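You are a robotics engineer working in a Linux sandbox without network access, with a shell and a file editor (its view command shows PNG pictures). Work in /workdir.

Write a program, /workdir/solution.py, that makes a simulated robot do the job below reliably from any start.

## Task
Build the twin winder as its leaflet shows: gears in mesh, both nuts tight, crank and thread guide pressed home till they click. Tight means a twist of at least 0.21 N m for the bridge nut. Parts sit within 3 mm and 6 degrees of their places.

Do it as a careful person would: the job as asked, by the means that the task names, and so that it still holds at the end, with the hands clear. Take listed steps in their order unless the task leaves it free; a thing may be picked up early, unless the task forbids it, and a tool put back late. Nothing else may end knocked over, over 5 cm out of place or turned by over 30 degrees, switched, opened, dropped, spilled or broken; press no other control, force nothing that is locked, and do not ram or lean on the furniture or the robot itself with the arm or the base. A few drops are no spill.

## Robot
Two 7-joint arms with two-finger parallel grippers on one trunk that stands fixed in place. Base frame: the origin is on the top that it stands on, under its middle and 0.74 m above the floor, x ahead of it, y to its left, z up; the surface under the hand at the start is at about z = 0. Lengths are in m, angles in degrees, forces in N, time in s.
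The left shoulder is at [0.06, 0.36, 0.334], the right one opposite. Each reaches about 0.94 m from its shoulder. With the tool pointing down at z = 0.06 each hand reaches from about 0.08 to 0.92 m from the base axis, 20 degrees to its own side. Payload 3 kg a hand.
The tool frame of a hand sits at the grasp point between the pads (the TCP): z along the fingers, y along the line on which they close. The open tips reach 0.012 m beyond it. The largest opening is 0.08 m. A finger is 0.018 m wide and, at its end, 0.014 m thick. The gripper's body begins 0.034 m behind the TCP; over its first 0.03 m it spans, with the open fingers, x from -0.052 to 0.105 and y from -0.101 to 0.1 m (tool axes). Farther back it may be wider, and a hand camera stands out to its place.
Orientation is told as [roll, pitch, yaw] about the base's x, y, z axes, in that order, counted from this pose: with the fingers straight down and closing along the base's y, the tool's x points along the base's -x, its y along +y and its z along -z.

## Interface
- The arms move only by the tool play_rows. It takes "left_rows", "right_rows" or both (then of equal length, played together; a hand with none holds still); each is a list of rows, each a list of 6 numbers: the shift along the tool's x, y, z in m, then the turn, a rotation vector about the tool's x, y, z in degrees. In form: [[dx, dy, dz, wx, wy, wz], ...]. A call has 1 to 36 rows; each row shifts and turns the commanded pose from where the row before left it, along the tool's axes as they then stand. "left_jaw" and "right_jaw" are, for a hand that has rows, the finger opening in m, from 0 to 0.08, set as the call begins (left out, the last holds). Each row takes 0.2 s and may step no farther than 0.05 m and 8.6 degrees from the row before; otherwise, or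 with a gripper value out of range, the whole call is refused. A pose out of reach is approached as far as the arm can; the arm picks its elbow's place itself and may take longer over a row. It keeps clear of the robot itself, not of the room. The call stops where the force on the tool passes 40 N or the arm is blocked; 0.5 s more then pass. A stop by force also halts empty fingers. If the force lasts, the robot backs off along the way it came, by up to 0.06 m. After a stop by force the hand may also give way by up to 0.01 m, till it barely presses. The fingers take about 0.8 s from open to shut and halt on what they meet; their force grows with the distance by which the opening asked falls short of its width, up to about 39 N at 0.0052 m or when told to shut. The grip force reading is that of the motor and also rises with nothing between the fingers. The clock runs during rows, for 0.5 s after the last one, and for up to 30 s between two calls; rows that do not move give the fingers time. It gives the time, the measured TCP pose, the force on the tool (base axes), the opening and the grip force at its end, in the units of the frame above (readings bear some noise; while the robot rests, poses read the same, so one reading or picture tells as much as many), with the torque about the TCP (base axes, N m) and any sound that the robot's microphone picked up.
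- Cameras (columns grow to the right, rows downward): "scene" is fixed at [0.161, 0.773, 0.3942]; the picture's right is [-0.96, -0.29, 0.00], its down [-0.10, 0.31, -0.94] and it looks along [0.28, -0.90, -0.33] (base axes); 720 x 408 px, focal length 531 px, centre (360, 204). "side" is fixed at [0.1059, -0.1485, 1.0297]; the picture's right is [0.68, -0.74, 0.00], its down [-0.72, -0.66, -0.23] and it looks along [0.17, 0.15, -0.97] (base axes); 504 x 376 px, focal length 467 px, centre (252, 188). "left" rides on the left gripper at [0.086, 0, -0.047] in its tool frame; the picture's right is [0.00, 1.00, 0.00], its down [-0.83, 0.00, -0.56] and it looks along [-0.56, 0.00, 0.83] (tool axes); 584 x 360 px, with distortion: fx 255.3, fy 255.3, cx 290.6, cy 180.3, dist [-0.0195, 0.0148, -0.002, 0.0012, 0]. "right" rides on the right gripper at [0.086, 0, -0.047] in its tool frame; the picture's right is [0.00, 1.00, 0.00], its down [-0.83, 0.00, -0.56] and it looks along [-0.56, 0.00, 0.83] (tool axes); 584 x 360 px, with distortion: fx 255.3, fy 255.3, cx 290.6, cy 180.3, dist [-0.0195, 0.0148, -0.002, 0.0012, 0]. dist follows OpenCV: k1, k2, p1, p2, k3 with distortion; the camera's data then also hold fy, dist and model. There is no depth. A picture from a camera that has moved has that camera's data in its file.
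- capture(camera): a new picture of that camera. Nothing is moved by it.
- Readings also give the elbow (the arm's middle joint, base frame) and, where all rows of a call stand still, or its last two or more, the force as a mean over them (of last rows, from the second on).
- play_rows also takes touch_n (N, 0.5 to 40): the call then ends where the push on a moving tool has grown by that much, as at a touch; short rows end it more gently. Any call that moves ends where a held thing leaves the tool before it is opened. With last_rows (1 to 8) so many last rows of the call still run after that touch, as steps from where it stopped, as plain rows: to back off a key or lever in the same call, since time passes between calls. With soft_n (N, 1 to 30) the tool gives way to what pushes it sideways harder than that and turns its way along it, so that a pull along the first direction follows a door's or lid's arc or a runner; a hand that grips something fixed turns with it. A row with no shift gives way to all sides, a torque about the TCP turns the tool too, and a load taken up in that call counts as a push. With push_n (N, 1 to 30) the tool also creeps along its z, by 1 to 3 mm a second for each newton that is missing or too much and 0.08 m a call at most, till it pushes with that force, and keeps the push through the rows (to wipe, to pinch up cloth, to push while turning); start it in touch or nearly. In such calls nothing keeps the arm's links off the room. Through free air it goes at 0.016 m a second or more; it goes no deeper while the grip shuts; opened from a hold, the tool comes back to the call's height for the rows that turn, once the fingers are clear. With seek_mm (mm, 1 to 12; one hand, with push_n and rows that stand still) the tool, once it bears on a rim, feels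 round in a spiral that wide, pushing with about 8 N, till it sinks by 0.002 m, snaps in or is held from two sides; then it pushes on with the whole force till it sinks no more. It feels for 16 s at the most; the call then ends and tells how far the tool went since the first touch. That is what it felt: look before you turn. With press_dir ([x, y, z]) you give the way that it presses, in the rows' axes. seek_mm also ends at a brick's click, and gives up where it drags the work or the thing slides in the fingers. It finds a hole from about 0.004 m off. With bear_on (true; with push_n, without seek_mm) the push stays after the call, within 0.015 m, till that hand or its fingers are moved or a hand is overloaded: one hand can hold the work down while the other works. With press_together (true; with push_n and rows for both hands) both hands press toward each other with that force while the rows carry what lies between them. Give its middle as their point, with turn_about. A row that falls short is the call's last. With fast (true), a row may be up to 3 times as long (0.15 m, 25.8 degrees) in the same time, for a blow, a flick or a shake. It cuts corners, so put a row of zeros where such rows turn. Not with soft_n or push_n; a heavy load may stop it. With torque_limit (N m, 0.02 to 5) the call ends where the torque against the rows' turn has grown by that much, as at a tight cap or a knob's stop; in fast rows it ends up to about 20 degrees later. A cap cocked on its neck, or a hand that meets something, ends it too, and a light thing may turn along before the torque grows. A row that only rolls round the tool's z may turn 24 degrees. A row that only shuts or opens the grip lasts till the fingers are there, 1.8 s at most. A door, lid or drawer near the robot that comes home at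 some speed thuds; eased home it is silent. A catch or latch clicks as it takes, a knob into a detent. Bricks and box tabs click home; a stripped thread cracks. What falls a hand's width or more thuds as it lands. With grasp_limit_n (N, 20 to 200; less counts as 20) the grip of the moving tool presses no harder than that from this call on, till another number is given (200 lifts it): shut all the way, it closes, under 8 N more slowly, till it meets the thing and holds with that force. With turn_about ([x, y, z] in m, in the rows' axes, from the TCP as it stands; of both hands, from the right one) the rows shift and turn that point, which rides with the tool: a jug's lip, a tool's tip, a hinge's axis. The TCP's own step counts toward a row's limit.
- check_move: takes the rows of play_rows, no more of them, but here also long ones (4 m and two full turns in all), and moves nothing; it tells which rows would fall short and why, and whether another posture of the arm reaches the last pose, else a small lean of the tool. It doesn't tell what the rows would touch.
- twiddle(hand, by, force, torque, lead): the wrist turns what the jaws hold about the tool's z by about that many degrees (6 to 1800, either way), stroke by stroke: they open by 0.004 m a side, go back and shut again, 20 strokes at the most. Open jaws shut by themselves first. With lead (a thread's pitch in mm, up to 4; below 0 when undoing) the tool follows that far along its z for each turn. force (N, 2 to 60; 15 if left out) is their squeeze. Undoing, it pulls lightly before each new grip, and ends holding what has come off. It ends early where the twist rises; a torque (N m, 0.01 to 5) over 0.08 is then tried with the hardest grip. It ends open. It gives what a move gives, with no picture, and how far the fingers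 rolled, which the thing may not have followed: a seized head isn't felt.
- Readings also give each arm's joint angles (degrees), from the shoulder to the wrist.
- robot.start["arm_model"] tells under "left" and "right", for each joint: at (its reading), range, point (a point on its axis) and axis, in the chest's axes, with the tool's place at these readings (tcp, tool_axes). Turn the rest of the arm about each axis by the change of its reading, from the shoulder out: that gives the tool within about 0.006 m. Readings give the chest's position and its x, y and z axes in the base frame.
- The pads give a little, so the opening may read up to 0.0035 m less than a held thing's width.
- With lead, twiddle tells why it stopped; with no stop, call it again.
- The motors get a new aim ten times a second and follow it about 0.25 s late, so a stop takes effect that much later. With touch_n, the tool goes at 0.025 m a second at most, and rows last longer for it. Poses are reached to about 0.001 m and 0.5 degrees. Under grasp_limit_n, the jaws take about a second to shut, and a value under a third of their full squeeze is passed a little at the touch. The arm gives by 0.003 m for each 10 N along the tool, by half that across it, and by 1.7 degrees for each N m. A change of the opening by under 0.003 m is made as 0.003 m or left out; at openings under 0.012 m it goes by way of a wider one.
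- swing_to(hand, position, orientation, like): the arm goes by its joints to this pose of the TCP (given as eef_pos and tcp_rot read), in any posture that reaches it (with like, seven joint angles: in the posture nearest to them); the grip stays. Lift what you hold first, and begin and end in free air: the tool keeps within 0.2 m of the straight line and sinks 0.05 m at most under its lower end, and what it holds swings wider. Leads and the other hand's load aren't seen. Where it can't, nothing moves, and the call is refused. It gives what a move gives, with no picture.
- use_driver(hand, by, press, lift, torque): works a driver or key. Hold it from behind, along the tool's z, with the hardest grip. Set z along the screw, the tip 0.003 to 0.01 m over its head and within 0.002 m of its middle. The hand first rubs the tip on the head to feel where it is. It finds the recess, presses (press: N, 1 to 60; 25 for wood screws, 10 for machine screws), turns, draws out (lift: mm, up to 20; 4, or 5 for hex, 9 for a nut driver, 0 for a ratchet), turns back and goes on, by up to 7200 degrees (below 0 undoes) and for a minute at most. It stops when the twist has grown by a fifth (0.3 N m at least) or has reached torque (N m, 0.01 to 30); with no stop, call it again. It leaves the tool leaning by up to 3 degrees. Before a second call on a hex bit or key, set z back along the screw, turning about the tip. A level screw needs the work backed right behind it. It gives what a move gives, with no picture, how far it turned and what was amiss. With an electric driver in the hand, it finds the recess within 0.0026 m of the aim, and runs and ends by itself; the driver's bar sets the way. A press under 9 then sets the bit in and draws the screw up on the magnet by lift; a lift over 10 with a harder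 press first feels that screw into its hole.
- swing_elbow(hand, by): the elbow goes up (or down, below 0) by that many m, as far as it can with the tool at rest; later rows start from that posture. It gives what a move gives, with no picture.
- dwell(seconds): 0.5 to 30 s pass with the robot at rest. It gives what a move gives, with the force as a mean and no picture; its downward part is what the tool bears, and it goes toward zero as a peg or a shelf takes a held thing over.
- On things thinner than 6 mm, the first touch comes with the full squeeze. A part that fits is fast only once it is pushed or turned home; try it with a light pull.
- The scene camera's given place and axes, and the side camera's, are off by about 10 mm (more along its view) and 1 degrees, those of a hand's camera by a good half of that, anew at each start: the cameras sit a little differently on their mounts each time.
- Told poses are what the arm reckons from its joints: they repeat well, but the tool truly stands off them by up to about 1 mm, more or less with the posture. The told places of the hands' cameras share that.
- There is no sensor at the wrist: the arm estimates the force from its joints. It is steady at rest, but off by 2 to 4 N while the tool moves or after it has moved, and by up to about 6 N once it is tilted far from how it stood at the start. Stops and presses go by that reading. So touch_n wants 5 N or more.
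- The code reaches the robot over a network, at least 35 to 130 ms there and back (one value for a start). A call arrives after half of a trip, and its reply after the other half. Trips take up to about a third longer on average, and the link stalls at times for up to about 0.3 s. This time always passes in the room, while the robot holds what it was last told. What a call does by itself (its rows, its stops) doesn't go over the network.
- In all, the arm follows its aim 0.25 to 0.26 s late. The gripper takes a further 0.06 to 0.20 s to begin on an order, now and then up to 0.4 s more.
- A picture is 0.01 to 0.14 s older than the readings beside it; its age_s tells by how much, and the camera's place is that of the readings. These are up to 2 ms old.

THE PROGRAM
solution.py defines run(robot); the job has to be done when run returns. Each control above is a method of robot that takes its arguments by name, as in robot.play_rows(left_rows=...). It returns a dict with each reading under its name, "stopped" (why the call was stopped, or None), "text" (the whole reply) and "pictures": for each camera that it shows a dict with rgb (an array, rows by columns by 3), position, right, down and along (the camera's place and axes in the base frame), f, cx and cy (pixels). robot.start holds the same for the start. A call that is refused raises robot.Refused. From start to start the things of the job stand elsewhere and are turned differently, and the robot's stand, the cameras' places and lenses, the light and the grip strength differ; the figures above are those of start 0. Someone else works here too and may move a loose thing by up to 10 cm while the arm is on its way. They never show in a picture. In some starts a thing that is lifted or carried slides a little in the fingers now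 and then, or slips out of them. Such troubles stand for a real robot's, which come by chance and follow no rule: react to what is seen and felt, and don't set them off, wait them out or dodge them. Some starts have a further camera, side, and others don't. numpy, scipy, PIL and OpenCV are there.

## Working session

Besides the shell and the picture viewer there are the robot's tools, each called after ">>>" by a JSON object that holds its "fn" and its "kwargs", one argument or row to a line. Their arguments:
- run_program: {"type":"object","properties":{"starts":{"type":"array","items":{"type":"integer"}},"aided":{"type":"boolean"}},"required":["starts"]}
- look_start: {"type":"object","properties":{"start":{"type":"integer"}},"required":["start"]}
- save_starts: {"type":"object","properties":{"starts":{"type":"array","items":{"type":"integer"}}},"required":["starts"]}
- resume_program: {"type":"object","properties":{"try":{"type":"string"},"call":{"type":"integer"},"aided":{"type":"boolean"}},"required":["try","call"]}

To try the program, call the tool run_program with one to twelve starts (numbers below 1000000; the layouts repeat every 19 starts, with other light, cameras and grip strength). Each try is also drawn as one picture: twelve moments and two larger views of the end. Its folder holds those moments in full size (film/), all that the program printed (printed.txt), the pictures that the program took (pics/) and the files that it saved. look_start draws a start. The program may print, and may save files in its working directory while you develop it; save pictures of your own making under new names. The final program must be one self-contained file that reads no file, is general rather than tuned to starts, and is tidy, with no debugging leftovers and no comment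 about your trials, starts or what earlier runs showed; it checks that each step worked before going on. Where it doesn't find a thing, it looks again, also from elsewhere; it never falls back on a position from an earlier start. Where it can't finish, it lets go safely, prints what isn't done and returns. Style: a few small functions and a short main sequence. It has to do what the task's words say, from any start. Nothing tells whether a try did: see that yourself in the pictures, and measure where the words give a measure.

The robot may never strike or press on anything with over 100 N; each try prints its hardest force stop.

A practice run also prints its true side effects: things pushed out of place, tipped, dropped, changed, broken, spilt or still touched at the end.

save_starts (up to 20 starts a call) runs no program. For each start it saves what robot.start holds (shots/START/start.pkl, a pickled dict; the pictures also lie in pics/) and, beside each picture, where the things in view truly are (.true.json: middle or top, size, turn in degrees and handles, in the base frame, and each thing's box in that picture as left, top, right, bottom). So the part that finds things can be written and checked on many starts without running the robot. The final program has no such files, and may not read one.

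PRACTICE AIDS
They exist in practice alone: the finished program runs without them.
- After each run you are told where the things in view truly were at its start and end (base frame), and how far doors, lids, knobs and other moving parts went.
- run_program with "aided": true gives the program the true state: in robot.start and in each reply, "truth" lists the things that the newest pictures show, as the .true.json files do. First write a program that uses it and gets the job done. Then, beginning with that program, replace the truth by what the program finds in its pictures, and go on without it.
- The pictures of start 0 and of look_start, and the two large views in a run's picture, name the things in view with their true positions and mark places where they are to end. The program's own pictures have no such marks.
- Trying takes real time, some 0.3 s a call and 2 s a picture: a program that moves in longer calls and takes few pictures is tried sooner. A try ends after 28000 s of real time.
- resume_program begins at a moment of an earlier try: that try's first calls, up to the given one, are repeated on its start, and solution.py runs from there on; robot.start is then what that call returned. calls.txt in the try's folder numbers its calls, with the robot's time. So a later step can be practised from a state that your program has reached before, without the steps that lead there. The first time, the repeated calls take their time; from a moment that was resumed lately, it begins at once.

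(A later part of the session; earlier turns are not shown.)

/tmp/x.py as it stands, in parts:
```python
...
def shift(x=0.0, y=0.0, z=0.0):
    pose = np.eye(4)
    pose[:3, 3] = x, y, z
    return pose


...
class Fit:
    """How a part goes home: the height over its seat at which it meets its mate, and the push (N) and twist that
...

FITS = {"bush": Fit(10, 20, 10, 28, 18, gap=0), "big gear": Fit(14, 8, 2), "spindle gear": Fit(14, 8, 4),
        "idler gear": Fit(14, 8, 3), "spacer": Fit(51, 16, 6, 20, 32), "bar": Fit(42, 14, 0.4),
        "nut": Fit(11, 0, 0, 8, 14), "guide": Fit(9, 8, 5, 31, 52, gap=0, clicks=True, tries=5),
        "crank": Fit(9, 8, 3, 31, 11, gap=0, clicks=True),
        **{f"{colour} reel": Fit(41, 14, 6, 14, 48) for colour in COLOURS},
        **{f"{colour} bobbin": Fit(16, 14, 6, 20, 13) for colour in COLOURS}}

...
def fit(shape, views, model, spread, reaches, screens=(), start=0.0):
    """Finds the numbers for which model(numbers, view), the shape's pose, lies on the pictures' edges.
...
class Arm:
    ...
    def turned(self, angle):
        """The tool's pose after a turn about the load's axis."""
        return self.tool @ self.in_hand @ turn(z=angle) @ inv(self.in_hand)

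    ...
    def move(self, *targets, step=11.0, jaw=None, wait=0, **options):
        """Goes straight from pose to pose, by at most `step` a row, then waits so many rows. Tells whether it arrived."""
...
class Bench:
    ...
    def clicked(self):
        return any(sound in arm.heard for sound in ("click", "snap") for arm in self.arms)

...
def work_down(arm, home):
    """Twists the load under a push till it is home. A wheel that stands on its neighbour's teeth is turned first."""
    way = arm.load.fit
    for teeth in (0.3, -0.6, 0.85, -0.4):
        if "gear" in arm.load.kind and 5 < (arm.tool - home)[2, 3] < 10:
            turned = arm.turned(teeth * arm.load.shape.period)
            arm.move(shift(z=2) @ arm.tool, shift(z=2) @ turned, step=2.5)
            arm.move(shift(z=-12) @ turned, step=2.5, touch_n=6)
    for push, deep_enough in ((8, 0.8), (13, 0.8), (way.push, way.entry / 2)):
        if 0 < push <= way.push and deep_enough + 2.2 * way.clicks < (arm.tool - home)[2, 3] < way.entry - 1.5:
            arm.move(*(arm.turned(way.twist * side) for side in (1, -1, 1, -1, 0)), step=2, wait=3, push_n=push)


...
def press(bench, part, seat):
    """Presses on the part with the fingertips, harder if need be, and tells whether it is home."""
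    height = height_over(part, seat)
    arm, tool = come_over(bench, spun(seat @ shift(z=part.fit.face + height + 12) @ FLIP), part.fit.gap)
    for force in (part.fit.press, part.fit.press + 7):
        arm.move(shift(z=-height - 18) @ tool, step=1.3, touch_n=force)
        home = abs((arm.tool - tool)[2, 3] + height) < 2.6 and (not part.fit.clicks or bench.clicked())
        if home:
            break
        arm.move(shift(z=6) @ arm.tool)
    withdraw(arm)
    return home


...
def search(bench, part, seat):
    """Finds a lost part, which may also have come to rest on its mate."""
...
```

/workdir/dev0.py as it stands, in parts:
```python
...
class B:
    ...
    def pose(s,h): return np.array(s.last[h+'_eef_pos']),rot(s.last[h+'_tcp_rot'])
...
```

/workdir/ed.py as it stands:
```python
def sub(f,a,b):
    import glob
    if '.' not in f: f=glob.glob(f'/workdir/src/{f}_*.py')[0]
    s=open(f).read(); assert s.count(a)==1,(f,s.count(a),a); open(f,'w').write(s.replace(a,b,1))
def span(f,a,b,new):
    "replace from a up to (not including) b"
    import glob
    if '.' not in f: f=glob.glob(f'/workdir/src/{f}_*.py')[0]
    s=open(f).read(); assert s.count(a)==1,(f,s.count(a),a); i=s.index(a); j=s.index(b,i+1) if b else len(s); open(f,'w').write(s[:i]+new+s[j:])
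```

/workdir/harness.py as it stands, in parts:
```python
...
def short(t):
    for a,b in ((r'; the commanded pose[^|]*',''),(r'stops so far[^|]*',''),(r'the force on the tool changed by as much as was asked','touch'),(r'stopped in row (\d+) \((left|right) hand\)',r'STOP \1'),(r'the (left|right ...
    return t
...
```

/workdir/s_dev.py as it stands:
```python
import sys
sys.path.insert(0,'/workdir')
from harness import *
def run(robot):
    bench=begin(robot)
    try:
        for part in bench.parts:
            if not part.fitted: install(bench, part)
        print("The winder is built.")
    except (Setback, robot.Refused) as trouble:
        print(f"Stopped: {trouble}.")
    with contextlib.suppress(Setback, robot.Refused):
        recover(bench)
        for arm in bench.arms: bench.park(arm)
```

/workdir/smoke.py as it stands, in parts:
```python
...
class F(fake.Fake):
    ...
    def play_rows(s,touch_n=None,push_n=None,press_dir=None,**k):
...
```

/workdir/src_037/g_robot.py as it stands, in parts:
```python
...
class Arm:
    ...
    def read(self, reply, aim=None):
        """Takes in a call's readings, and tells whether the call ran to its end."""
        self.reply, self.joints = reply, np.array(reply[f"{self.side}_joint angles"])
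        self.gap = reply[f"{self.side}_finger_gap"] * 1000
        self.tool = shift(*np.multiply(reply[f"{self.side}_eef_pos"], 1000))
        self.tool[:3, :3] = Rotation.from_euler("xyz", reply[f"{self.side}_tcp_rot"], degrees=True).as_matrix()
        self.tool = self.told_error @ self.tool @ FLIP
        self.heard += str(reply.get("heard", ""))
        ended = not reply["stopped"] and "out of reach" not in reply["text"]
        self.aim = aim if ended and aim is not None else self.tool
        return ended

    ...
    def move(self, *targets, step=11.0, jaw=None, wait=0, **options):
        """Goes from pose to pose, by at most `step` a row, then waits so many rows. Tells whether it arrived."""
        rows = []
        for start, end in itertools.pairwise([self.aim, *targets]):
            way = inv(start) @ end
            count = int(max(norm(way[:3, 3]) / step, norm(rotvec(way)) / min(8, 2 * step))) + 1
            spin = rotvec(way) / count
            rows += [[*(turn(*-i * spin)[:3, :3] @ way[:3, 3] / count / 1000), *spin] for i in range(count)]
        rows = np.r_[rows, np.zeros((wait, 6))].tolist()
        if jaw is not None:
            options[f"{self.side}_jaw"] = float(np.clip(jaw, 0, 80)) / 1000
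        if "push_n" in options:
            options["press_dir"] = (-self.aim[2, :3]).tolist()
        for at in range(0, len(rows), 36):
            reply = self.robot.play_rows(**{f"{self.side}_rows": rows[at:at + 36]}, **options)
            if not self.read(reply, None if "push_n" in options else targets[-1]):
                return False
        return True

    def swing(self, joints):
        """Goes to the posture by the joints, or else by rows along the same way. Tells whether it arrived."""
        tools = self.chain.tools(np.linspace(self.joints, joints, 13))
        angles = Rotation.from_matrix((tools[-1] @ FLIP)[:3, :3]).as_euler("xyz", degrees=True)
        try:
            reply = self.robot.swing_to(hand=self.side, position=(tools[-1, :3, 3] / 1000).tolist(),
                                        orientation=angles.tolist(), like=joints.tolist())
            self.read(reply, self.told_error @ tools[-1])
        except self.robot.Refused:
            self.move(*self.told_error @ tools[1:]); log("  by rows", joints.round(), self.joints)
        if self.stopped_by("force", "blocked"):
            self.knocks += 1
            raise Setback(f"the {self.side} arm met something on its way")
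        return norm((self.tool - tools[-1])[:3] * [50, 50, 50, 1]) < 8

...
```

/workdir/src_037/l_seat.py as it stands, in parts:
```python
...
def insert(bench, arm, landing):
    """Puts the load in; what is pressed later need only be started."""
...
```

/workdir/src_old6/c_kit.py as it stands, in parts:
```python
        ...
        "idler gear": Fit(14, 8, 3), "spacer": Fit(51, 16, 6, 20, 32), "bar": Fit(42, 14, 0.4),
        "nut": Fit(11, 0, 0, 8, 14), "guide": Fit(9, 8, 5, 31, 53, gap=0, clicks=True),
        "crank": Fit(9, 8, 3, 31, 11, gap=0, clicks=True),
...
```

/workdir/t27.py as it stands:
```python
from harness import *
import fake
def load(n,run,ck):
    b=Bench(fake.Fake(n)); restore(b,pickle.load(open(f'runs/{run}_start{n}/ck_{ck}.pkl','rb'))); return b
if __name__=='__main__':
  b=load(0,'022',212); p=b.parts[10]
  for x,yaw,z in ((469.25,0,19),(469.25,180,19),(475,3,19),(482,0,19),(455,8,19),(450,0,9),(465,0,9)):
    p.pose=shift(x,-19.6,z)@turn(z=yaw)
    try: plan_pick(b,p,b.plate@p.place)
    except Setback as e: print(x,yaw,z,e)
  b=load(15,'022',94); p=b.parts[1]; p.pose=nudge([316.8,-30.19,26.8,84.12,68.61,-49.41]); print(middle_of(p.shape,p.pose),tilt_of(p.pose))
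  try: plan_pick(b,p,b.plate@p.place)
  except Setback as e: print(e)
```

```bash
cd /workdir && for f in $(grep -l -E "touch_n': 28.*passed its limit" runs/034_start*/log.txt); do echo $f; grep -B14 -E "touch_n': 28.*passed its limit" $f | grep -v -E "swing|posture|capture|want|plate|free" | cut -c1-170; done; awk '$1>=74 && $1<=150' runs/037_start60/calls.txt | tr '\n' ';' | sed 's/ s / /g; s/play_rows/P/g; s/swing_to/S/g; s/capture/C/g'; cat > solution.py <<'EOF'
import re
def run(robot):
    r=robot.start
    print(r['left_eef_pos'],r['right_eef_pos'],' | '.join(l for l in r['text'].split('\n') if not re.match(r'(time|left_|right_|chest |(left|right) joints allow)',l))[:500])
EOF
```

```text
runs/034_start40/log.txt
  hand [-0.63 -0.13  0.   -0.01 -0.19 -0.  ] 0.72
    #84 t170.5 w619 play_ r  [318.8 -70.6  52.3] F [0.0, 1.3, -0.5] gap 15.0 
    #85 t172.1 w624 play_ r {'touch_n': 6} [318.7 -70.6  45.4] F [-0.8, 2.1, -2.1] gap 15.0 STOP 5: touch
  height 7.6
    #86 t177.5 w658 play_ r {'push_n': 8} [318.9 -70.4  39.9] F [-1.5, 0.9, 8.5] gap 14.7 
  height 2.1
    #87 t179.0 w663 play_ r {'right_jaw': 0.023} [318.9 -70.4  39.8] F [-0.4, 0.2, 0.8] gap 22.9 
    #88 t181.1 w665 play_ r  [317.7 -71.  172.2] F [-0.7, 0.2, -1.7] gap 22.9 
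    #90 t185.2 w671 play_ r {'right_jaw': 0.0} [318.2 -69.7  60.5] F [1.3, 0.5, -0.8] gap 0.0 
    #91 t189.4 w687 play_ r {'touch_n': 28} [317.9 -69.   45.5] F [1.8, 0.5, 1.3] gap 0.0 | STOP 18: the force on the tool passed its limit at 78 N (the readings are from
runs/034_start47/log.txt
  hand [ 0.2   0.23  0.    0.02 -0.3   0.  ] 0.72
    #84 t160.6 w481 play_ r  [318.5 -69.4  53.6] F [-1.5, -0.9, -1.2] gap 14.7 
    #85 t162.2 w485 play_ r {'touch_n': 6} [318.3 -69.4  45.8] F [-1.0, -0.4, -3.9] gap 14.7 STOP 5: touch
  height 6.6
    #86 t167.6 w512 play_ r {'push_n': 8} [319.1 -68.8  40.2] F [-3.7, -0.8, 7.2] gap 14.7 
  height 1.0
    #87 t169.6 w517 play_ r {'right_jaw': 0.023} [319.1 -68.9  40.1] F [-2.8, -0.4, 0.5] gap 22.5 
    #88 t171.5 w519 play_ r  [318.3 -70.1 171.9] F [-3.0, 0.6, -1.7] gap 22.5 
    #90 t175.3 w522 play_ r {'right_jaw': 0.0} [317.5 -70.2  59.7] F [-0.9, -1.5, 0.9] gap 0.0 
    #91 t179.2 w535 play_ r {'touch_n': 28} [317.9 -70.4  45.3] F [-0.8, -0.5, 0.6] gap 0.3 | STOP 17: the force on the tool passed its limit at 48 N (the readings are fr
74 142.4 S;75 142.5 C;76 145.0 P;77 145.1 C;78 147.5 P;79 149.1 P;80 151.3 P;81 153.1 S;82 156.1 P;83 156.1 C;84 157.3 P;85 159.7 P;86 160.7 P;87 162.8 P;88 163.8 S;89 166.5 P;90 170.8 P;91 172.7 P;92 176.6 S;93 176.7 C;94 179.2 P;95 179.3 C;96 181.7 P;97 183.3 P;98 185.4 P;99 189.6 S;100 192.5 P;101 192.6 C;102 193.8 P;103 195.3 P;104 200.9 P;105 202.3 P;106 203.2 P;107 205.4 P;108 206.4 S;109 209.2 P;110 213.6 P;111 215.6 P;112 219.3 S;113 219.3 C;114 221.9 P;115 221.9 C;116 224.4 P;117 225.9 P;118 228.1 P;119 230.9 S;120 233.9 P;121 234.0 C;122 235.2 P;123 237.0 P;124 242.4 P;125 244.2 P;126 246.4 P;127 247.4 S;128 250.2 P;129 254.5 P;130 256.4 P;131 259.0 S;132 259.0 C;133 261.6 P;134 261.6 C;135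 264.1 P;136 265.6 P;137 267.8 P;138 269.6 S;139 272.6 P;140 272.6 C;141 273.9 P;142 276.1 P;143 277.1 P;144 279.3 P;145 280.2 S;146 283.0 P;147 287.4 P;148 289.4 P;149 293.4 S;150 295.0 S;
```

>>> {"fn": "resume_program", "kwargs": {
  "try": "037_start60",
  "call": 155
}}

```text
start 60: the program ran to its end; ended at 302 s after 0 calls; force stops 1, the hardest at 76 N; side effects: tw spindle0 is still touched; picture: runs/039_start60/film.png
truly, at the start (base frame, m): brass bush middle [0.362, 0.304, 0.018], turned 77.0 degrees; brass bush middle [0.363, 0.125, 0.018], turned 36.0 degrees; brass bush middle [0.452, 0.146, 0.018], turned -68.0 degrees; brass bush middle [0.494, 0.184, 0.018], turned 3.0 degrees; big gear middle [0.199, 0.083, 0.049], turned -76.0 degrees; spindle gear middle [0.184, 0.178, 0.033], turned 154.0 degrees; idler gear middle [0.17, 0.279, 0.025], turned 139.0 degrees; spindle gear middle [0.497, 0.244, 0.042], turned 51.0 degrees; bridge bar middle [0.465, -0.02, 0.023], turned -90.0 degrees; spacer tube middle [0.202, -0.109, 0.025], turned 109.0 degrees; red thread bobbin middle [0.295, -0.25, 0.016], turned -90.0 degrees; red thread reel middle [0.268, -0.32, 0.033], turned -114.0 degrees; spacer tube middle [0.281, -0.165, 0.025], turned 145.0 degrees; green thread bobbin middle [0.068, -0.214, 0.007], turned 29.0 degrees; green thread reel middle [0.273, -0.417, 0.015], turned 5.0 degrees; bridge nut middle [0.36, -0.234, 0.016], turned -13.0 degrees
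truly, at the end (base frame, m): brass bush middle [0.318, -0.04, 0.024], turned -67.0 degrees; brass bush middle [0.318, -0.07, 0.024], turned 50.0 degrees; brass bush middle [0.318, 0.032, 0.024], turned -54.0 degrees; brass bush middle [0.318, -0.009, 0.024], turned 94.0 degrees; big gear middle [0.199, 0.083, 0.049], turned -76.0 degrees; spindle gear middle [0.184, 0.178, 0.033], turned 153.0 degrees; idler gear middle [0.17, 0.279, 0.025], turned 139.0 degrees; spindle gear middle [0.497, 0.244, 0.042], turned 51.0 degrees; bridge bar middle [0.465, -0.02, 0.023], turned -90.0 degrees; spacer tube middle [0.202, -0.109, 0.025], turned 109.0 degrees; red thread bobbin middle [0.295, -0.25, 0.016], turned -90.0 degrees; red thread reel middle [0.268, -0.32, 0.033], turned -114.0 degrees; spacer tube middle [0.281, -0.165, 0.025], turned 145.0 degrees; green thread bobbin middle [0.068, -0.214, 0.007], turned 29.0 degrees; green thread reel middle [0.273, -0.417, 0.015], turned 5.0 degrees; bridge nut middle [0.36, -0.234, 0.016], turned -13.0 degrees
[-0.1842, 0.7228, 0.2309] [0.1836, 0.1778, 0.0381] stops so far: 1, the hardest at 76 N
```

```bash
cd /workdir && cat > xl.py <<'EOF'
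import re,numpy as np
class X:
    def __init__(s,robot):
        s.robot=robot; r=robot.start; s.h=min(('left','right'),key=lambda h:r[h+'_eef_pos'][2]); s.show(r,'start')
    def show(s,r,tag=''):
        s.r=r; t=' | '.join(l for l in r['text'].split('\n') if not re.match(r'(time|left_|right_|chest |(left|right) joints allow)',l))
        t=re.sub(r'; the commanded pose[^|]*','',t)
        print(tag,r['time'],(np.array(r[s.h+'_eef_pos'])*1000).round(1),r[s.h+'_force'],r[s.h+'_finger_gap'],t[:220]); return r
    def go(s,rows,jaw=None,**k):
        if jaw is not None: k[s.h+'_jaw']=jaw/1000
        return s.show(s.robot.play_rows(**{s.h+'_rows':rows},**k),str(k))
    def down(s,step,n,**k): return s.go([[0,0,step/1000,0,0,0]]*n,**k)
    def twist(s,a=10,**k):
        rows=[]
        for d in (a,-2*a,2*a,-2*a,a):
            n=int(abs(d)/4)+1; rows+=[[0,0,0,0,0,d/n]]*n
        return s.go(rows+[[0]*6]*3,**k)
EOF
cat > solution.py <<'EOF'
import sys
sys.path.insert(0,'/workdir')
from xl import *
def run(robot):
    x=X(robot); print(robot.start[x.h+'_tcp_rot'])
    x.twist(push_n=8); x.twist(push_n=13)
EOF
```

```text
(no output)
```

>>> {"fn": "resume_program", "kwargs": {
  "try": "037_start60",
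  "call": 103
}}

```text
start 60: the program ran to its end; ended at 207 s after 2 calls; force stops 0; side effects: tw base is still touched; tw bush0 is still touched; picture: runs/040_start60/film.png
truly, at the start (base frame, m): brass bush middle [0.362, 0.304, 0.018], turned 77.0 degrees; brass bush middle [0.363, 0.125, 0.018], turned 36.0 degrees; brass bush middle [0.452, 0.146, 0.018], turned -68.0 degrees; brass bush middle [0.494, 0.184, 0.018], turned 3.0 degrees; big gear middle [0.199, 0.083, 0.049], turned -76.0 degrees; spindle gear middle [0.184, 0.178, 0.033], turned 154.0 degrees; idler gear middle [0.17, 0.279, 0.025], turned 139.0 degrees; spindle gear middle [0.497, 0.244, 0.042], turned 51.0 degrees; bridge bar middle [0.465, -0.02, 0.023], turned -90.0 degrees; spacer tube middle [0.202, -0.109, 0.025], turned 109.0 degrees; red thread bobbin middle [0.295, -0.25, 0.016], turned -90.0 degrees; red thread reel middle [0.268, -0.32, 0.033], turned -114.0 degrees; spacer tube middle [0.281, -0.165, 0.025], turned 145.0 degrees; green thread bobbin middle [0.068, -0.214, 0.007], turned 29.0 degrees; green thread reel middle [0.273, -0.417, 0.015], turned 5.0 degrees; bridge nut middle [0.36, -0.234, 0.016], turned -13.0 degrees
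truly, at the end (base frame, m): brass bush middle [0.318, -0.039, 0.024], turned -75.0 degrees; brass bush middle [0.318, -0.07, 0.024], turned 50.0 degrees; brass bush middle [0.452, 0.146, 0.018], turned -68.0 degrees; brass bush middle [0.494, 0.184, 0.018], turned 3.0 degrees; big gear middle [0.199, 0.083, 0.049], turned -76.0 degrees; spindle gear middle [0.184, 0.178, 0.033], turned 154.0 degrees; idler gear middle [0.17, 0.279, 0.025], turned 139.0 degrees; spindle gear middle [0.497, 0.244, 0.042], turned 51.0 degrees; bridge bar middle [0.465, -0.02, 0.023], turned -90.0 degrees; spacer tube middle [0.202, -0.109, 0.025], turned 109.0 degrees; red thread bobbin middle [0.295, -0.25, 0.016], turned -90.0 degrees; red thread reel middle [0.268, -0.32, 0.033], turned -114.0 degrees; spacer tube middle [0.281, -0.165, 0.025], turned 145.0 degrees; green thread bobbin middle [0.068, -0.214, 0.007], turned 29.0 degrees; green thread reel middle [0.273, -0.417, 0.015], turned 5.0 degrees; bridge nut middle [0.36, -0.234, 0.016], turned -13.0 degrees
start 195.3 [318.3 -38.8  45.4] [0.5, -0.8, -2.9] 0.0151 stopped in row 5 (right hand): the force on the tool changed by as much as was asked
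[0.1, 0.3, 59.1]
{'push_n': 8} 201.5 [318.1 -38.3  37.5] [1.0, -0.2, 6.1] 0.015 
{'push_n': 13} 207.4 [318.8 -37.3  37.6] [0.1, -2.2, 11.6] 0.015
```

```bash
cd /workdir && cat > solution.py <<'EOF'
import sys
sys.path.insert(0,'/workdir')
from xl import *
def run(robot):
    x=X(robot)
    x.twist(push_n=13)
EOF
```

```text
(no output)
```

>>> {"fn": "resume_program", "kwargs": {
  "try": "037_start60",
  "call": 104
}}

```text
start 60: the program ran to its end; ended at 203 s after 1 calls; force stops 1, the hardest at 62 N; side effects: tw base is still touched; tw bush0 is still touched; picture: runs/041_start60/film.png
truly, at the start (base frame, m): brass bush middle [0.362, 0.304, 0.018], turned 77.0 degrees; brass bush middle [0.363, 0.125, 0.018], turned 36.0 degrees; brass bush middle [0.452, 0.146, 0.018], turned -68.0 degrees; brass bush middle [0.494, 0.184, 0.018], turned 3.0 degrees; big gear middle [0.199, 0.083, 0.049], turned -76.0 degrees; spindle gear middle [0.184, 0.178, 0.033], turned 154.0 degrees; idler gear middle [0.17, 0.279, 0.025], turned 139.0 degrees; spindle gear middle [0.497, 0.244, 0.042], turned 51.0 degrees; bridge bar middle [0.465, -0.02, 0.023], turned -90.0 degrees; spacer tube middle [0.202, -0.109, 0.025], turned 109.0 degrees; red thread bobbin middle [0.295, -0.25, 0.016], turned -90.0 degrees; red thread reel middle [0.268, -0.32, 0.033], turned -114.0 degrees; spacer tube middle [0.281, -0.165, 0.025], turned 145.0 degrees; green thread bobbin middle [0.068, -0.214, 0.007], turned 29.0 degrees; green thread reel middle [0.273, -0.417, 0.015], turned 5.0 degrees; bridge nut middle [0.36, -0.234, 0.016], turned -13.0 degrees
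truly, at the end (base frame, m): brass bush middle [0.318, -0.04, 0.024], turned -68.0 degrees; brass bush middle [0.318, -0.07, 0.024], turned 50.0 degrees; brass bush middle [0.452, 0.146, 0.018], turned -68.0 degrees; brass bush middle [0.494, 0.184, 0.018], turned 3.0 degrees; big gear middle [0.199, 0.083, 0.049], turned -76.0 degrees; spindle gear middle [0.184, 0.178, 0.033], turned 154.0 degrees; idler gear middle [0.17, 0.279, 0.025], turned 139.0 degrees; spindle gear middle [0.497, 0.244, 0.042], turned 51.0 degrees; bridge bar middle [0.465, -0.02, 0.023], turned -90.0 degrees; red thread reel middle [0.268, -0.32, 0.033], turned -114.0 degrees; green thread bobbin middle [0.068, -0.214, 0.007], turned 29.0 degrees; green thread reel middle [0.273, -0.417, 0.015], turned 5.0 degrees; bridge nut middle [0.36, -0.234, 0.016], turned -13.0 degrees; bridge nut middle [0.472, -0.214, 0.016], turned 79.0 degrees; crank middle [0.413, -0.346, 0.018], turned 107.0 degrees; thread guide middle [0.46, -0.302, 0.017], turned -36.0 degrees
start 200.9 [319.1 -37.8  40.3] [-2.2, -1.8, 8.7] 0.015 
{'push_n': 13} 203.4 [318.3 -38.5  37.3] [-1.4, -3.4, 7.4] 0.015 stops so far: 1, the hardest at 62 N | stopped in row 10 (right hand): the force on the tool passed its limit at 62 N (the readings are from after the stop)
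```

```bash
cd /workdir && cat > solution.py <<'EOF'
import sys
sys.path.insert(0,'/workdir')
from xl import *
def run(robot):
    x=X(robot)
    for i in range(22):
        r=x.down(0.3,1)
        if r['stopped'] or r['right_force'][2]>22: break
EOF
python3 - <<'EOF'
import glob,re
for f in sorted(glob.glob('/workdir/runs/034_start*/log.txt')+glob.glob('/workdir/runs/026_start*/log.txt')):
    T=open(f).read(); o=[]
    for seg,kind in re.findall(r'(.*?)== CHECKPOINT \d+ ([a-z ]+)\n',T,re.S):
        if kind=='bush': o.append(re.findall(r"play_ (.) \{'touch_n': 6",seg)[-1]+':'+','.join(re.findall(r'height (\S+)',seg)))
    print(f[14:-8],' '.join(o))
EOF
```

```text
026_start19 r:6.1,-0.4 r:5.8,-0.8 r:-0.5 r:-0.3
026_start24 
026_start26 r:9.5,1.1,1.0,0.9 r:0.3 r:0.0 r:9.2,10.1,0.0
026_start27 r:7.9,2.8,-0.1 r:0.0 r:6.3,2.1,0.2 r:0.2
026_start28 r:-0.1 r:9.2,-0.4 r:0.1 r:6.9,0.3
026_start29 r:6.0,-1.0 r:-0.0 r:6.4,0.1 r:-0.1
026_start30 l:12.3,12.6,12.3,12.6,12.4,12.2,12.5,12.2,12.3,12.2,12.0,12.0,11.5,12.1,1.8,1.7,0.2 l:-0.4 l:-0.3
026_start31 r:-0.1 r:0.2 r:0.2 r:6.5,2.4,-0.7
026_start32 r:6.4,1.1,-1.7 r:10.3,11.2,8.9,8.3,0.9 r:-0.2 r:9.3,9.9,-0.1
026_start33 r:0.3 r:6.8,-0.2 r:9.4,-0.5 r:-0.2
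026_start34 r:0.2 r:10.1,0.5 r:6.1,-0.4 r:6.2,0.2
026_start37 l:0.0 l:-0.3 l:-0.3 l:5.7,-0.7
034_start35 l:0.4 l:8.9,0.5 l:4.7,-0.6 l:-0.3
034_start36 r:6.9,3.2 r:7.0,0.1 r:6.2,2.8 r:7.1,-0.1
034_start39 r:9.8,0.5 l:-0.4 l:6.5,-0.7 r:9.3,10.1,-0.1
034_start40 r:7.6,2.1 r:6.1,0.1 r:5.3,-0.1 r:-0.1
034_start41 r:9.5,-0.1 r:-0.5 r:6.7,2.5 r:5.5,1.1
034_start42 r:0.3 r:9.5,10.3,2.3,-0.3 r:7.7,2.8 r:4.9,-1.4
034_start43 l:-0.3 l:6.4,0.3 l:0.2 l:9.8,7.7,-0.8
034_start44 r:6.2,0.8 r:-0.2 r:6.3,0.8 r:-0.2
034_start45 r:-0.0 r:-0.2 r:9.4,9.1,-0.1 r:6.3,0.1
034_start46 r:0.2 r:-0.2 r:-0.1 r:0.1
034_start47 r:6.6,1.0 r:6.4,-0.3 r:5.9,0.4 r:-0.2
034_start49 l:0.2 l:0.5 l:-0.2 l:0.2
```

>>> {"fn": "resume_program", "kwargs": {
  "try": "037_start60",
  "call": 104
}}

```text
start 60: the program ran to its end; ended at 218 s after 22 calls; force stops 0; side effects: tw bush0 is still touched; picture: runs/042_start60/film.png
truly, at the start (base frame, m): brass bush middle [0.362, 0.304, 0.018], turned 77.0 degrees; brass bush middle [0.363, 0.125, 0.018], turned 36.0 degrees; brass bush middle [0.452, 0.146, 0.018], turned -68.0 degrees; brass bush middle [0.494, 0.184, 0.018], turned 3.0 degrees; big gear middle [0.199, 0.083, 0.049], turned -76.0 degrees; spindle gear middle [0.184, 0.178, 0.033], turned 154.0 degrees; idler gear middle [0.17, 0.279, 0.025], turned 139.0 degrees; spindle gear middle [0.497, 0.244, 0.042], turned 51.0 degrees; bridge bar middle [0.465, -0.02, 0.023], turned -90.0 degrees; spacer tube middle [0.202, -0.109, 0.025], turned 109.0 degrees; red thread bobbin middle [0.295, -0.25, 0.016], turned -90.0 degrees; red thread reel middle [0.268, -0.32, 0.033], turned -114.0 degrees; spacer tube middle [0.281, -0.165, 0.025], turned 145.0 degrees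; green thread bobbin middle [0.068, -0.214, 0.007], turned 29.0 degrees; green thread reel middle [0.273, -0.417, 0.015], turned 5.0 degrees; bridge nut middle [0.36, -0.234, 0.016], turned -13.0 degrees
truly, at the end (base frame, m): brass bush middle [0.319, -0.039, 0.026], turned -76.0 degrees; brass bush middle [0.318, -0.07, 0.024], turned 50.0 degrees; brass bush middle [0.452, 0.146, 0.018], turned -68.0 degrees; brass bush middle [0.494, 0.184, 0.018], turned 3.0 degrees; big gear middle [0.199, 0.083, 0.049], turned -76.0 degrees; spindle gear middle [0.184, 0.178, 0.033], turned 154.0 degrees; idler gear middle [0.17, 0.279, 0.025], turned 139.0 degrees; spindle gear middle [0.497, 0.244, 0.042], turned 51.0 degrees; bridge bar middle [0.465, -0.02, 0.023], turned -90.0 degrees; red thread reel middle [0.268, -0.32, 0.033], turned -114.0 degrees; green thread bobbin middle [0.068, -0.214, 0.007], turned 29.0 degrees; green thread reel middle [0.273, -0.417, 0.015], turned 5.0 degrees; bridge nut middle [0.36, -0.234, 0.016], turned -13.0 degrees; bridge nut middle [0.472, -0.214, 0.016], turned 79.0 degrees; crank middle [0.413, -0.346, 0.018], turned 107.0 degrees; thread guide middle [0.46, -0.302, 0.017], turned -36.0 degrees
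start 200.9 [319.1 -37.8  40.3] [-2.2, -1.8, 8.7] 0.015 
{} 201.6 [319.1 -37.8  40.3] [-2.2, -1.7, 8.6] 0.015 
{} 202.4 [319.1 -37.8  40.3] [-2.0, -1.8, 8.7] 0.015 
{} 203.1 [319.1 -37.8  40.3] [-2.6, -2.8, 11.5] 0.015 
{} 203.9 [319.1 -37.8  40.3] [-2.6, -2.8, 11.6] 0.015 
{} 204.6 [319.1 -37.8  40.2] [-2.6, -2.8, 11.6] 0.015 
{} 205.4 [319.1 -37.8  40.2] [-3.1, -3.4, 14.3] 0.015 
{} 206.2 [319.1 -37.8  40.2] [-3.3, -3.5, 14.4] 0.015 
{} 206.9 [319.2 -37.8  40.2] [-3.1, -3.2, 14.2] 0.015 
{} 207.7 [319.2 -37.8  40.1] [-2.0, -2.2, 16.1] 0.015 
{} 208.4 [319.2 -37.7  40.1] [-2.1, -2.0, 15.9] 0.015 
{} 209.2 [319.2 -37.7  40.1] [-2.1, -2.2, 15.9] 0.015 
{} 209.9 [319.2 -37.7  40.1] [-2.1, -2.0, 16.1] 0.015 
{} 210.7 [319.4 -37.6  39.6] [-1.5, -3.1, 17.3] 0.015 
{} 211.5 [319.4 -37.6  39.6] [-1.4, -3.1, 17.1] 0.015 
{} 212.2 [319.4 -37.6  39.5] [-1.5, -3.0, 17.0] 0.015 
{} 213.0 [319.4 -37.5  39.2] [-2.4, -3.9, 18.5] 0.015 
{} 213.8 [319.5 -37.5  39.2] [-2.1, -4.0, 18.2] 0.015 
{} 214.5 [319.5 -37.5  39.1] [-2.4, -4.2, 19.1] 0.015 
{} 215.3 [319.5 -37.5  39.1] [-2.4, -4.3, 19.1] 0.015 
{} 216.0 [319.5 -37.4  37.9] [-1.6, -3.8, 19.6] 0.015 
{} 216.8 [319.6 -37.4  37.8] [-1.5, -3.8, 19.5] 0.015 
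{} 217.5 [319.6 -37.4  37.8] [-1.5, -3.5, 19.2] 0.015
```

```bash
cd /workdir && cat > solution.py <<'EOF'
import sys
sys.path.insert(0,'/workdir')
from xl import *
def run(robot):
    x=X(robot)
    x.twist(push_n=7); x.twist(push_n=7); x.twist(push_n=7)
EOF
```

```text
(no output)
```

>>> {"fn": "resume_program", "kwargs": {
  "try": "037_start60",
  "call": 104
}}

```text
start 60: the program ran to its end; ended at 219 s after 3 calls; force stops 0; side effects: tw base is still touched; tw bush0 is still touched; picture: runs/043_start60/film.png
truly, at the start (base frame, m): brass bush middle [0.362, 0.304, 0.018], turned 77.0 degrees; brass bush middle [0.363, 0.125, 0.018], turned 36.0 degrees; brass bush middle [0.452, 0.146, 0.018], turned -68.0 degrees; brass bush middle [0.494, 0.184, 0.018], turned 3.0 degrees; big gear middle [0.199, 0.083, 0.049], turned -76.0 degrees; spindle gear middle [0.184, 0.178, 0.033], turned 154.0 degrees; idler gear middle [0.17, 0.279, 0.025], turned 139.0 degrees; spindle gear middle [0.497, 0.244, 0.042], turned 51.0 degrees; bridge bar middle [0.465, -0.02, 0.023], turned -90.0 degrees; spacer tube middle [0.202, -0.109, 0.025], turned 109.0 degrees; red thread bobbin middle [0.295, -0.25, 0.016], turned -90.0 degrees; red thread reel middle [0.268, -0.32, 0.033], turned -114.0 degrees; spacer tube middle [0.281, -0.165, 0.025], turned 145.0 degrees; green thread bobbin middle [0.068, -0.214, 0.007], turned 29.0 degrees; green thread reel middle [0.273, -0.417, 0.015], turned 5.0 degrees; bridge nut middle [0.36, -0.234, 0.016], turned -13.0 degrees
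truly, at the end (base frame, m): brass bush middle [0.318, -0.04, 0.024], turned -75.0 degrees; brass bush middle [0.318, -0.07, 0.024], turned 50.0 degrees; brass bush middle [0.452, 0.146, 0.018], turned -68.0 degrees; brass bush middle [0.494, 0.184, 0.018], turned 3.0 degrees; big gear middle [0.199, 0.083, 0.049], turned -76.0 degrees; spindle gear middle [0.184, 0.178, 0.033], turned 154.0 degrees; idler gear middle [0.17, 0.279, 0.025], turned 139.0 degrees; spindle gear middle [0.497, 0.244, 0.042], turned 51.0 degrees; bridge bar middle [0.465, -0.02, 0.023], turned -90.0 degrees; red thread reel middle [0.268, -0.32, 0.033], turned -114.0 degrees; green thread bobbin middle [0.068, -0.214, 0.007], turned 29.0 degrees; green thread reel middle [0.273, -0.417, 0.015], turned 5.0 degrees; bridge nut middle [0.36, -0.234, 0.016], turned -13.0 degrees; bridge nut middle [0.472, -0.214, 0.016], turned 79.0 degrees; crank middle [0.413, -0.346, 0.018], turned 107.0 degrees; thread guide middle [0.46, -0.302, 0.017], turned -36.0 degrees
start 200.9 [319.1 -37.8  40.3] [-2.2, -1.8, 8.7] 0.015 
{'push_n': 7} 206.8 [318.4 -38.1  37.4] [-0.1, -1.8, 5.5] 0.015 
{'push_n': 7} 212.8 [318.3 -38.3  37.5] [0.0, -0.5, 8.4] 0.015 
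{'push_n': 7} 218.7 [318.2 -38.4  37.4] [-0.7, -2.9, 7.8] 0.015
```

```bash
cd /workdir && python3 - <<'EOF'
import glob,re,collections
D=collections.defaultdict(list)
for f in sorted(glob.glob('/workdir/runs/034_start*/log.txt')+glob.glob('/workdir/runs/026_start*/log.txt')):
    T=open(f).read(); o=[]
    for seg,kind in re.findall(r'(.*?)== CHECKPOINT \d+ ([a-z ]+)\n',T,re.S):
        seg=seg.split('want')[-1]
        h=re.findall(r'height (\S+)',seg)
        if kind!='bush' and h: D[kind.split()[-1]].append((h,re.findall(r"push_n': (\d+)",seg)))
for k,v in D.items():
    print(k,len(v),'final',min(float(h[-1]) for h,p in v),max(float(h[-1]) for h,p in v),' '.join(','.join(h)+'@'+'/'.join(p) for h,p in v if p))
EOF
```

```text
gear 88 final -0.8 1.7 2.7,0.8@8 11.7,-0.1@8 1.2,1.2@8 1.7,1.7@8 11.3,-0.2@8 1.1,1.1@8 12.5,0.6@8
spacer 44 final -0.6 3.1 39.8,0.7@8 6.8,-0.4@8 2.2,2.1,1.3@8/16 23.3,3.1@8 13.0,-0.4@8 11.4,1.4@8
bar 21 final -0.1 0.7 10.3,1.1,-0.1@8/14 24.9,8.1,0.1@8/14 8.2,0.4@8 8.0,0.3@8 26.8,18.3,0.4@8/14
nut 42 final 6.0 8.2 
guide 20 final -2.6 2.3 
reel 40 final -3.2 19.1 15.9,-0.4@8 1.3,1.1,1.0@8/14 29.9,5.5,-0.2@8/14 25.6,22.5,18.2@8/14 9.6,2.0,-0.3@8/14 11.7,-0.1@8 35.5,19.1@8 2.1,2.1@8 20.1,3.1@8 14.0,3.3@8
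bobbin 40 final -0.7 0.6 
crank 20 final -0.0 2.2 
```

```bash
cd /workdir && python3 - <<'EOF'
import glob,re,collections
D=collections.Counter()
for f in sorted(glob.glob('/workdir/runs/034_start*/log.txt')+glob.glob('/workdir/runs/026_start*/log.txt')):
    T=open(f).read(); o=[]
    for seg,kind in re.findall(r'(.*?)== CHECKPOINT \d+ ([a-z ]+)\n',T,re.S):
        for l in seg.split('\n'):
            if 'heard' in l: D[kind.split()[-1],re.search(r'heard: ([^|]*)',l)[1].strip(),(re.search(r"(touch_n|push_n)': \d+",l) or [''])[0]]+=1
print(D)
EOF
cat > /tmp/e6.py <<'EOF'
from ed import *
sub('c','Fit(9, 8, 5, 31, 52, gap=0','Fit(9, 8, 5, 31, 53, gap=0')
sub('c','"bush": Fit(10, 20, 10, 28, 18, gap=0)','"bush": Fit(10, 12, 10, 12, 18, gap=0)')
sub('c','"spacer": Fit(51, 16, 6, 20, 32)','"spacer": Fit(51, 14, 6, 12, 32)')
sub('c','Fit(41, 14, 6, 14, 48)','Fit(41, 14, 6, 12, 48)')
sub('c','Fit(16, 14, 6, 20, 13)','Fit(16, 14, 6, 12, 13)')
span('l','    for push, deep_enough in ((8, 0.8)','            arm.move(*(arm.turned(way.twist','''    # Near the seat the push is kept light, or a part that comes unstuck would slam home.
    for push, deep_enough in ((7, 0.8), (7, 0.8), (way.push, 6 if way.press else 2), (7, 1.2), (7, 1.2)):
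        if way.push and deep_enough + 2.2 * way.clicks < (arm.tool - home)[2, 3] < way.entry - 1.5:
''')
span('l','    for force in (part.fit.press, part.fit.press + 7):','        if home:','''    for force, slack in ((part.fit.press, 2.2), (part.fit.press + 7, 3.2)):
        arm.move(shift(z=-height - 18) @ tool, step=1.3, touch_n=force)
        log("  pressed", round((arm.tool - tool)[2, 3] + height, 1), arm.heard)
        off = abs((arm.tool - tool)[2, 3] + height)
        home = bench.clicked() and off < 4.5 if part.fit.clicks else off < slack
''')
EOF
PYTHONPATH=. python3 /tmp/e6.py; ./mk /tmp/x.py
```

```text
Counter({('guide', 'snap', "touch_n': 31"): 20, ('crank', 'snap', "touch_n': 31"): 20, ('crank', 'thud', ''): 1, ('spacer', 'thud', ''): 1, ('nut', 'thud', ''): 1})
1671 lines; over 120 columns: 0
```

```bash
cd /workdir && export OMP_NUM_THREADS=1 OPENBLAS_NUM_THREADS=1 && timeout 500 python3 smoke.py 7 2>&1 | tail -2 | cut -c1-200; cp s_dev.py solution.py; df -h /workdir | tail -1
```

```text
                                                                                ~~~~^^^^^^^^^^^^^^^^^^^^^^^^^^^^^
FileNotFoundError: [Errno 2] No such file or directory: 'cache/survey7.pkl'
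/dev/vda        252G  4.6G   77G   6% /
```

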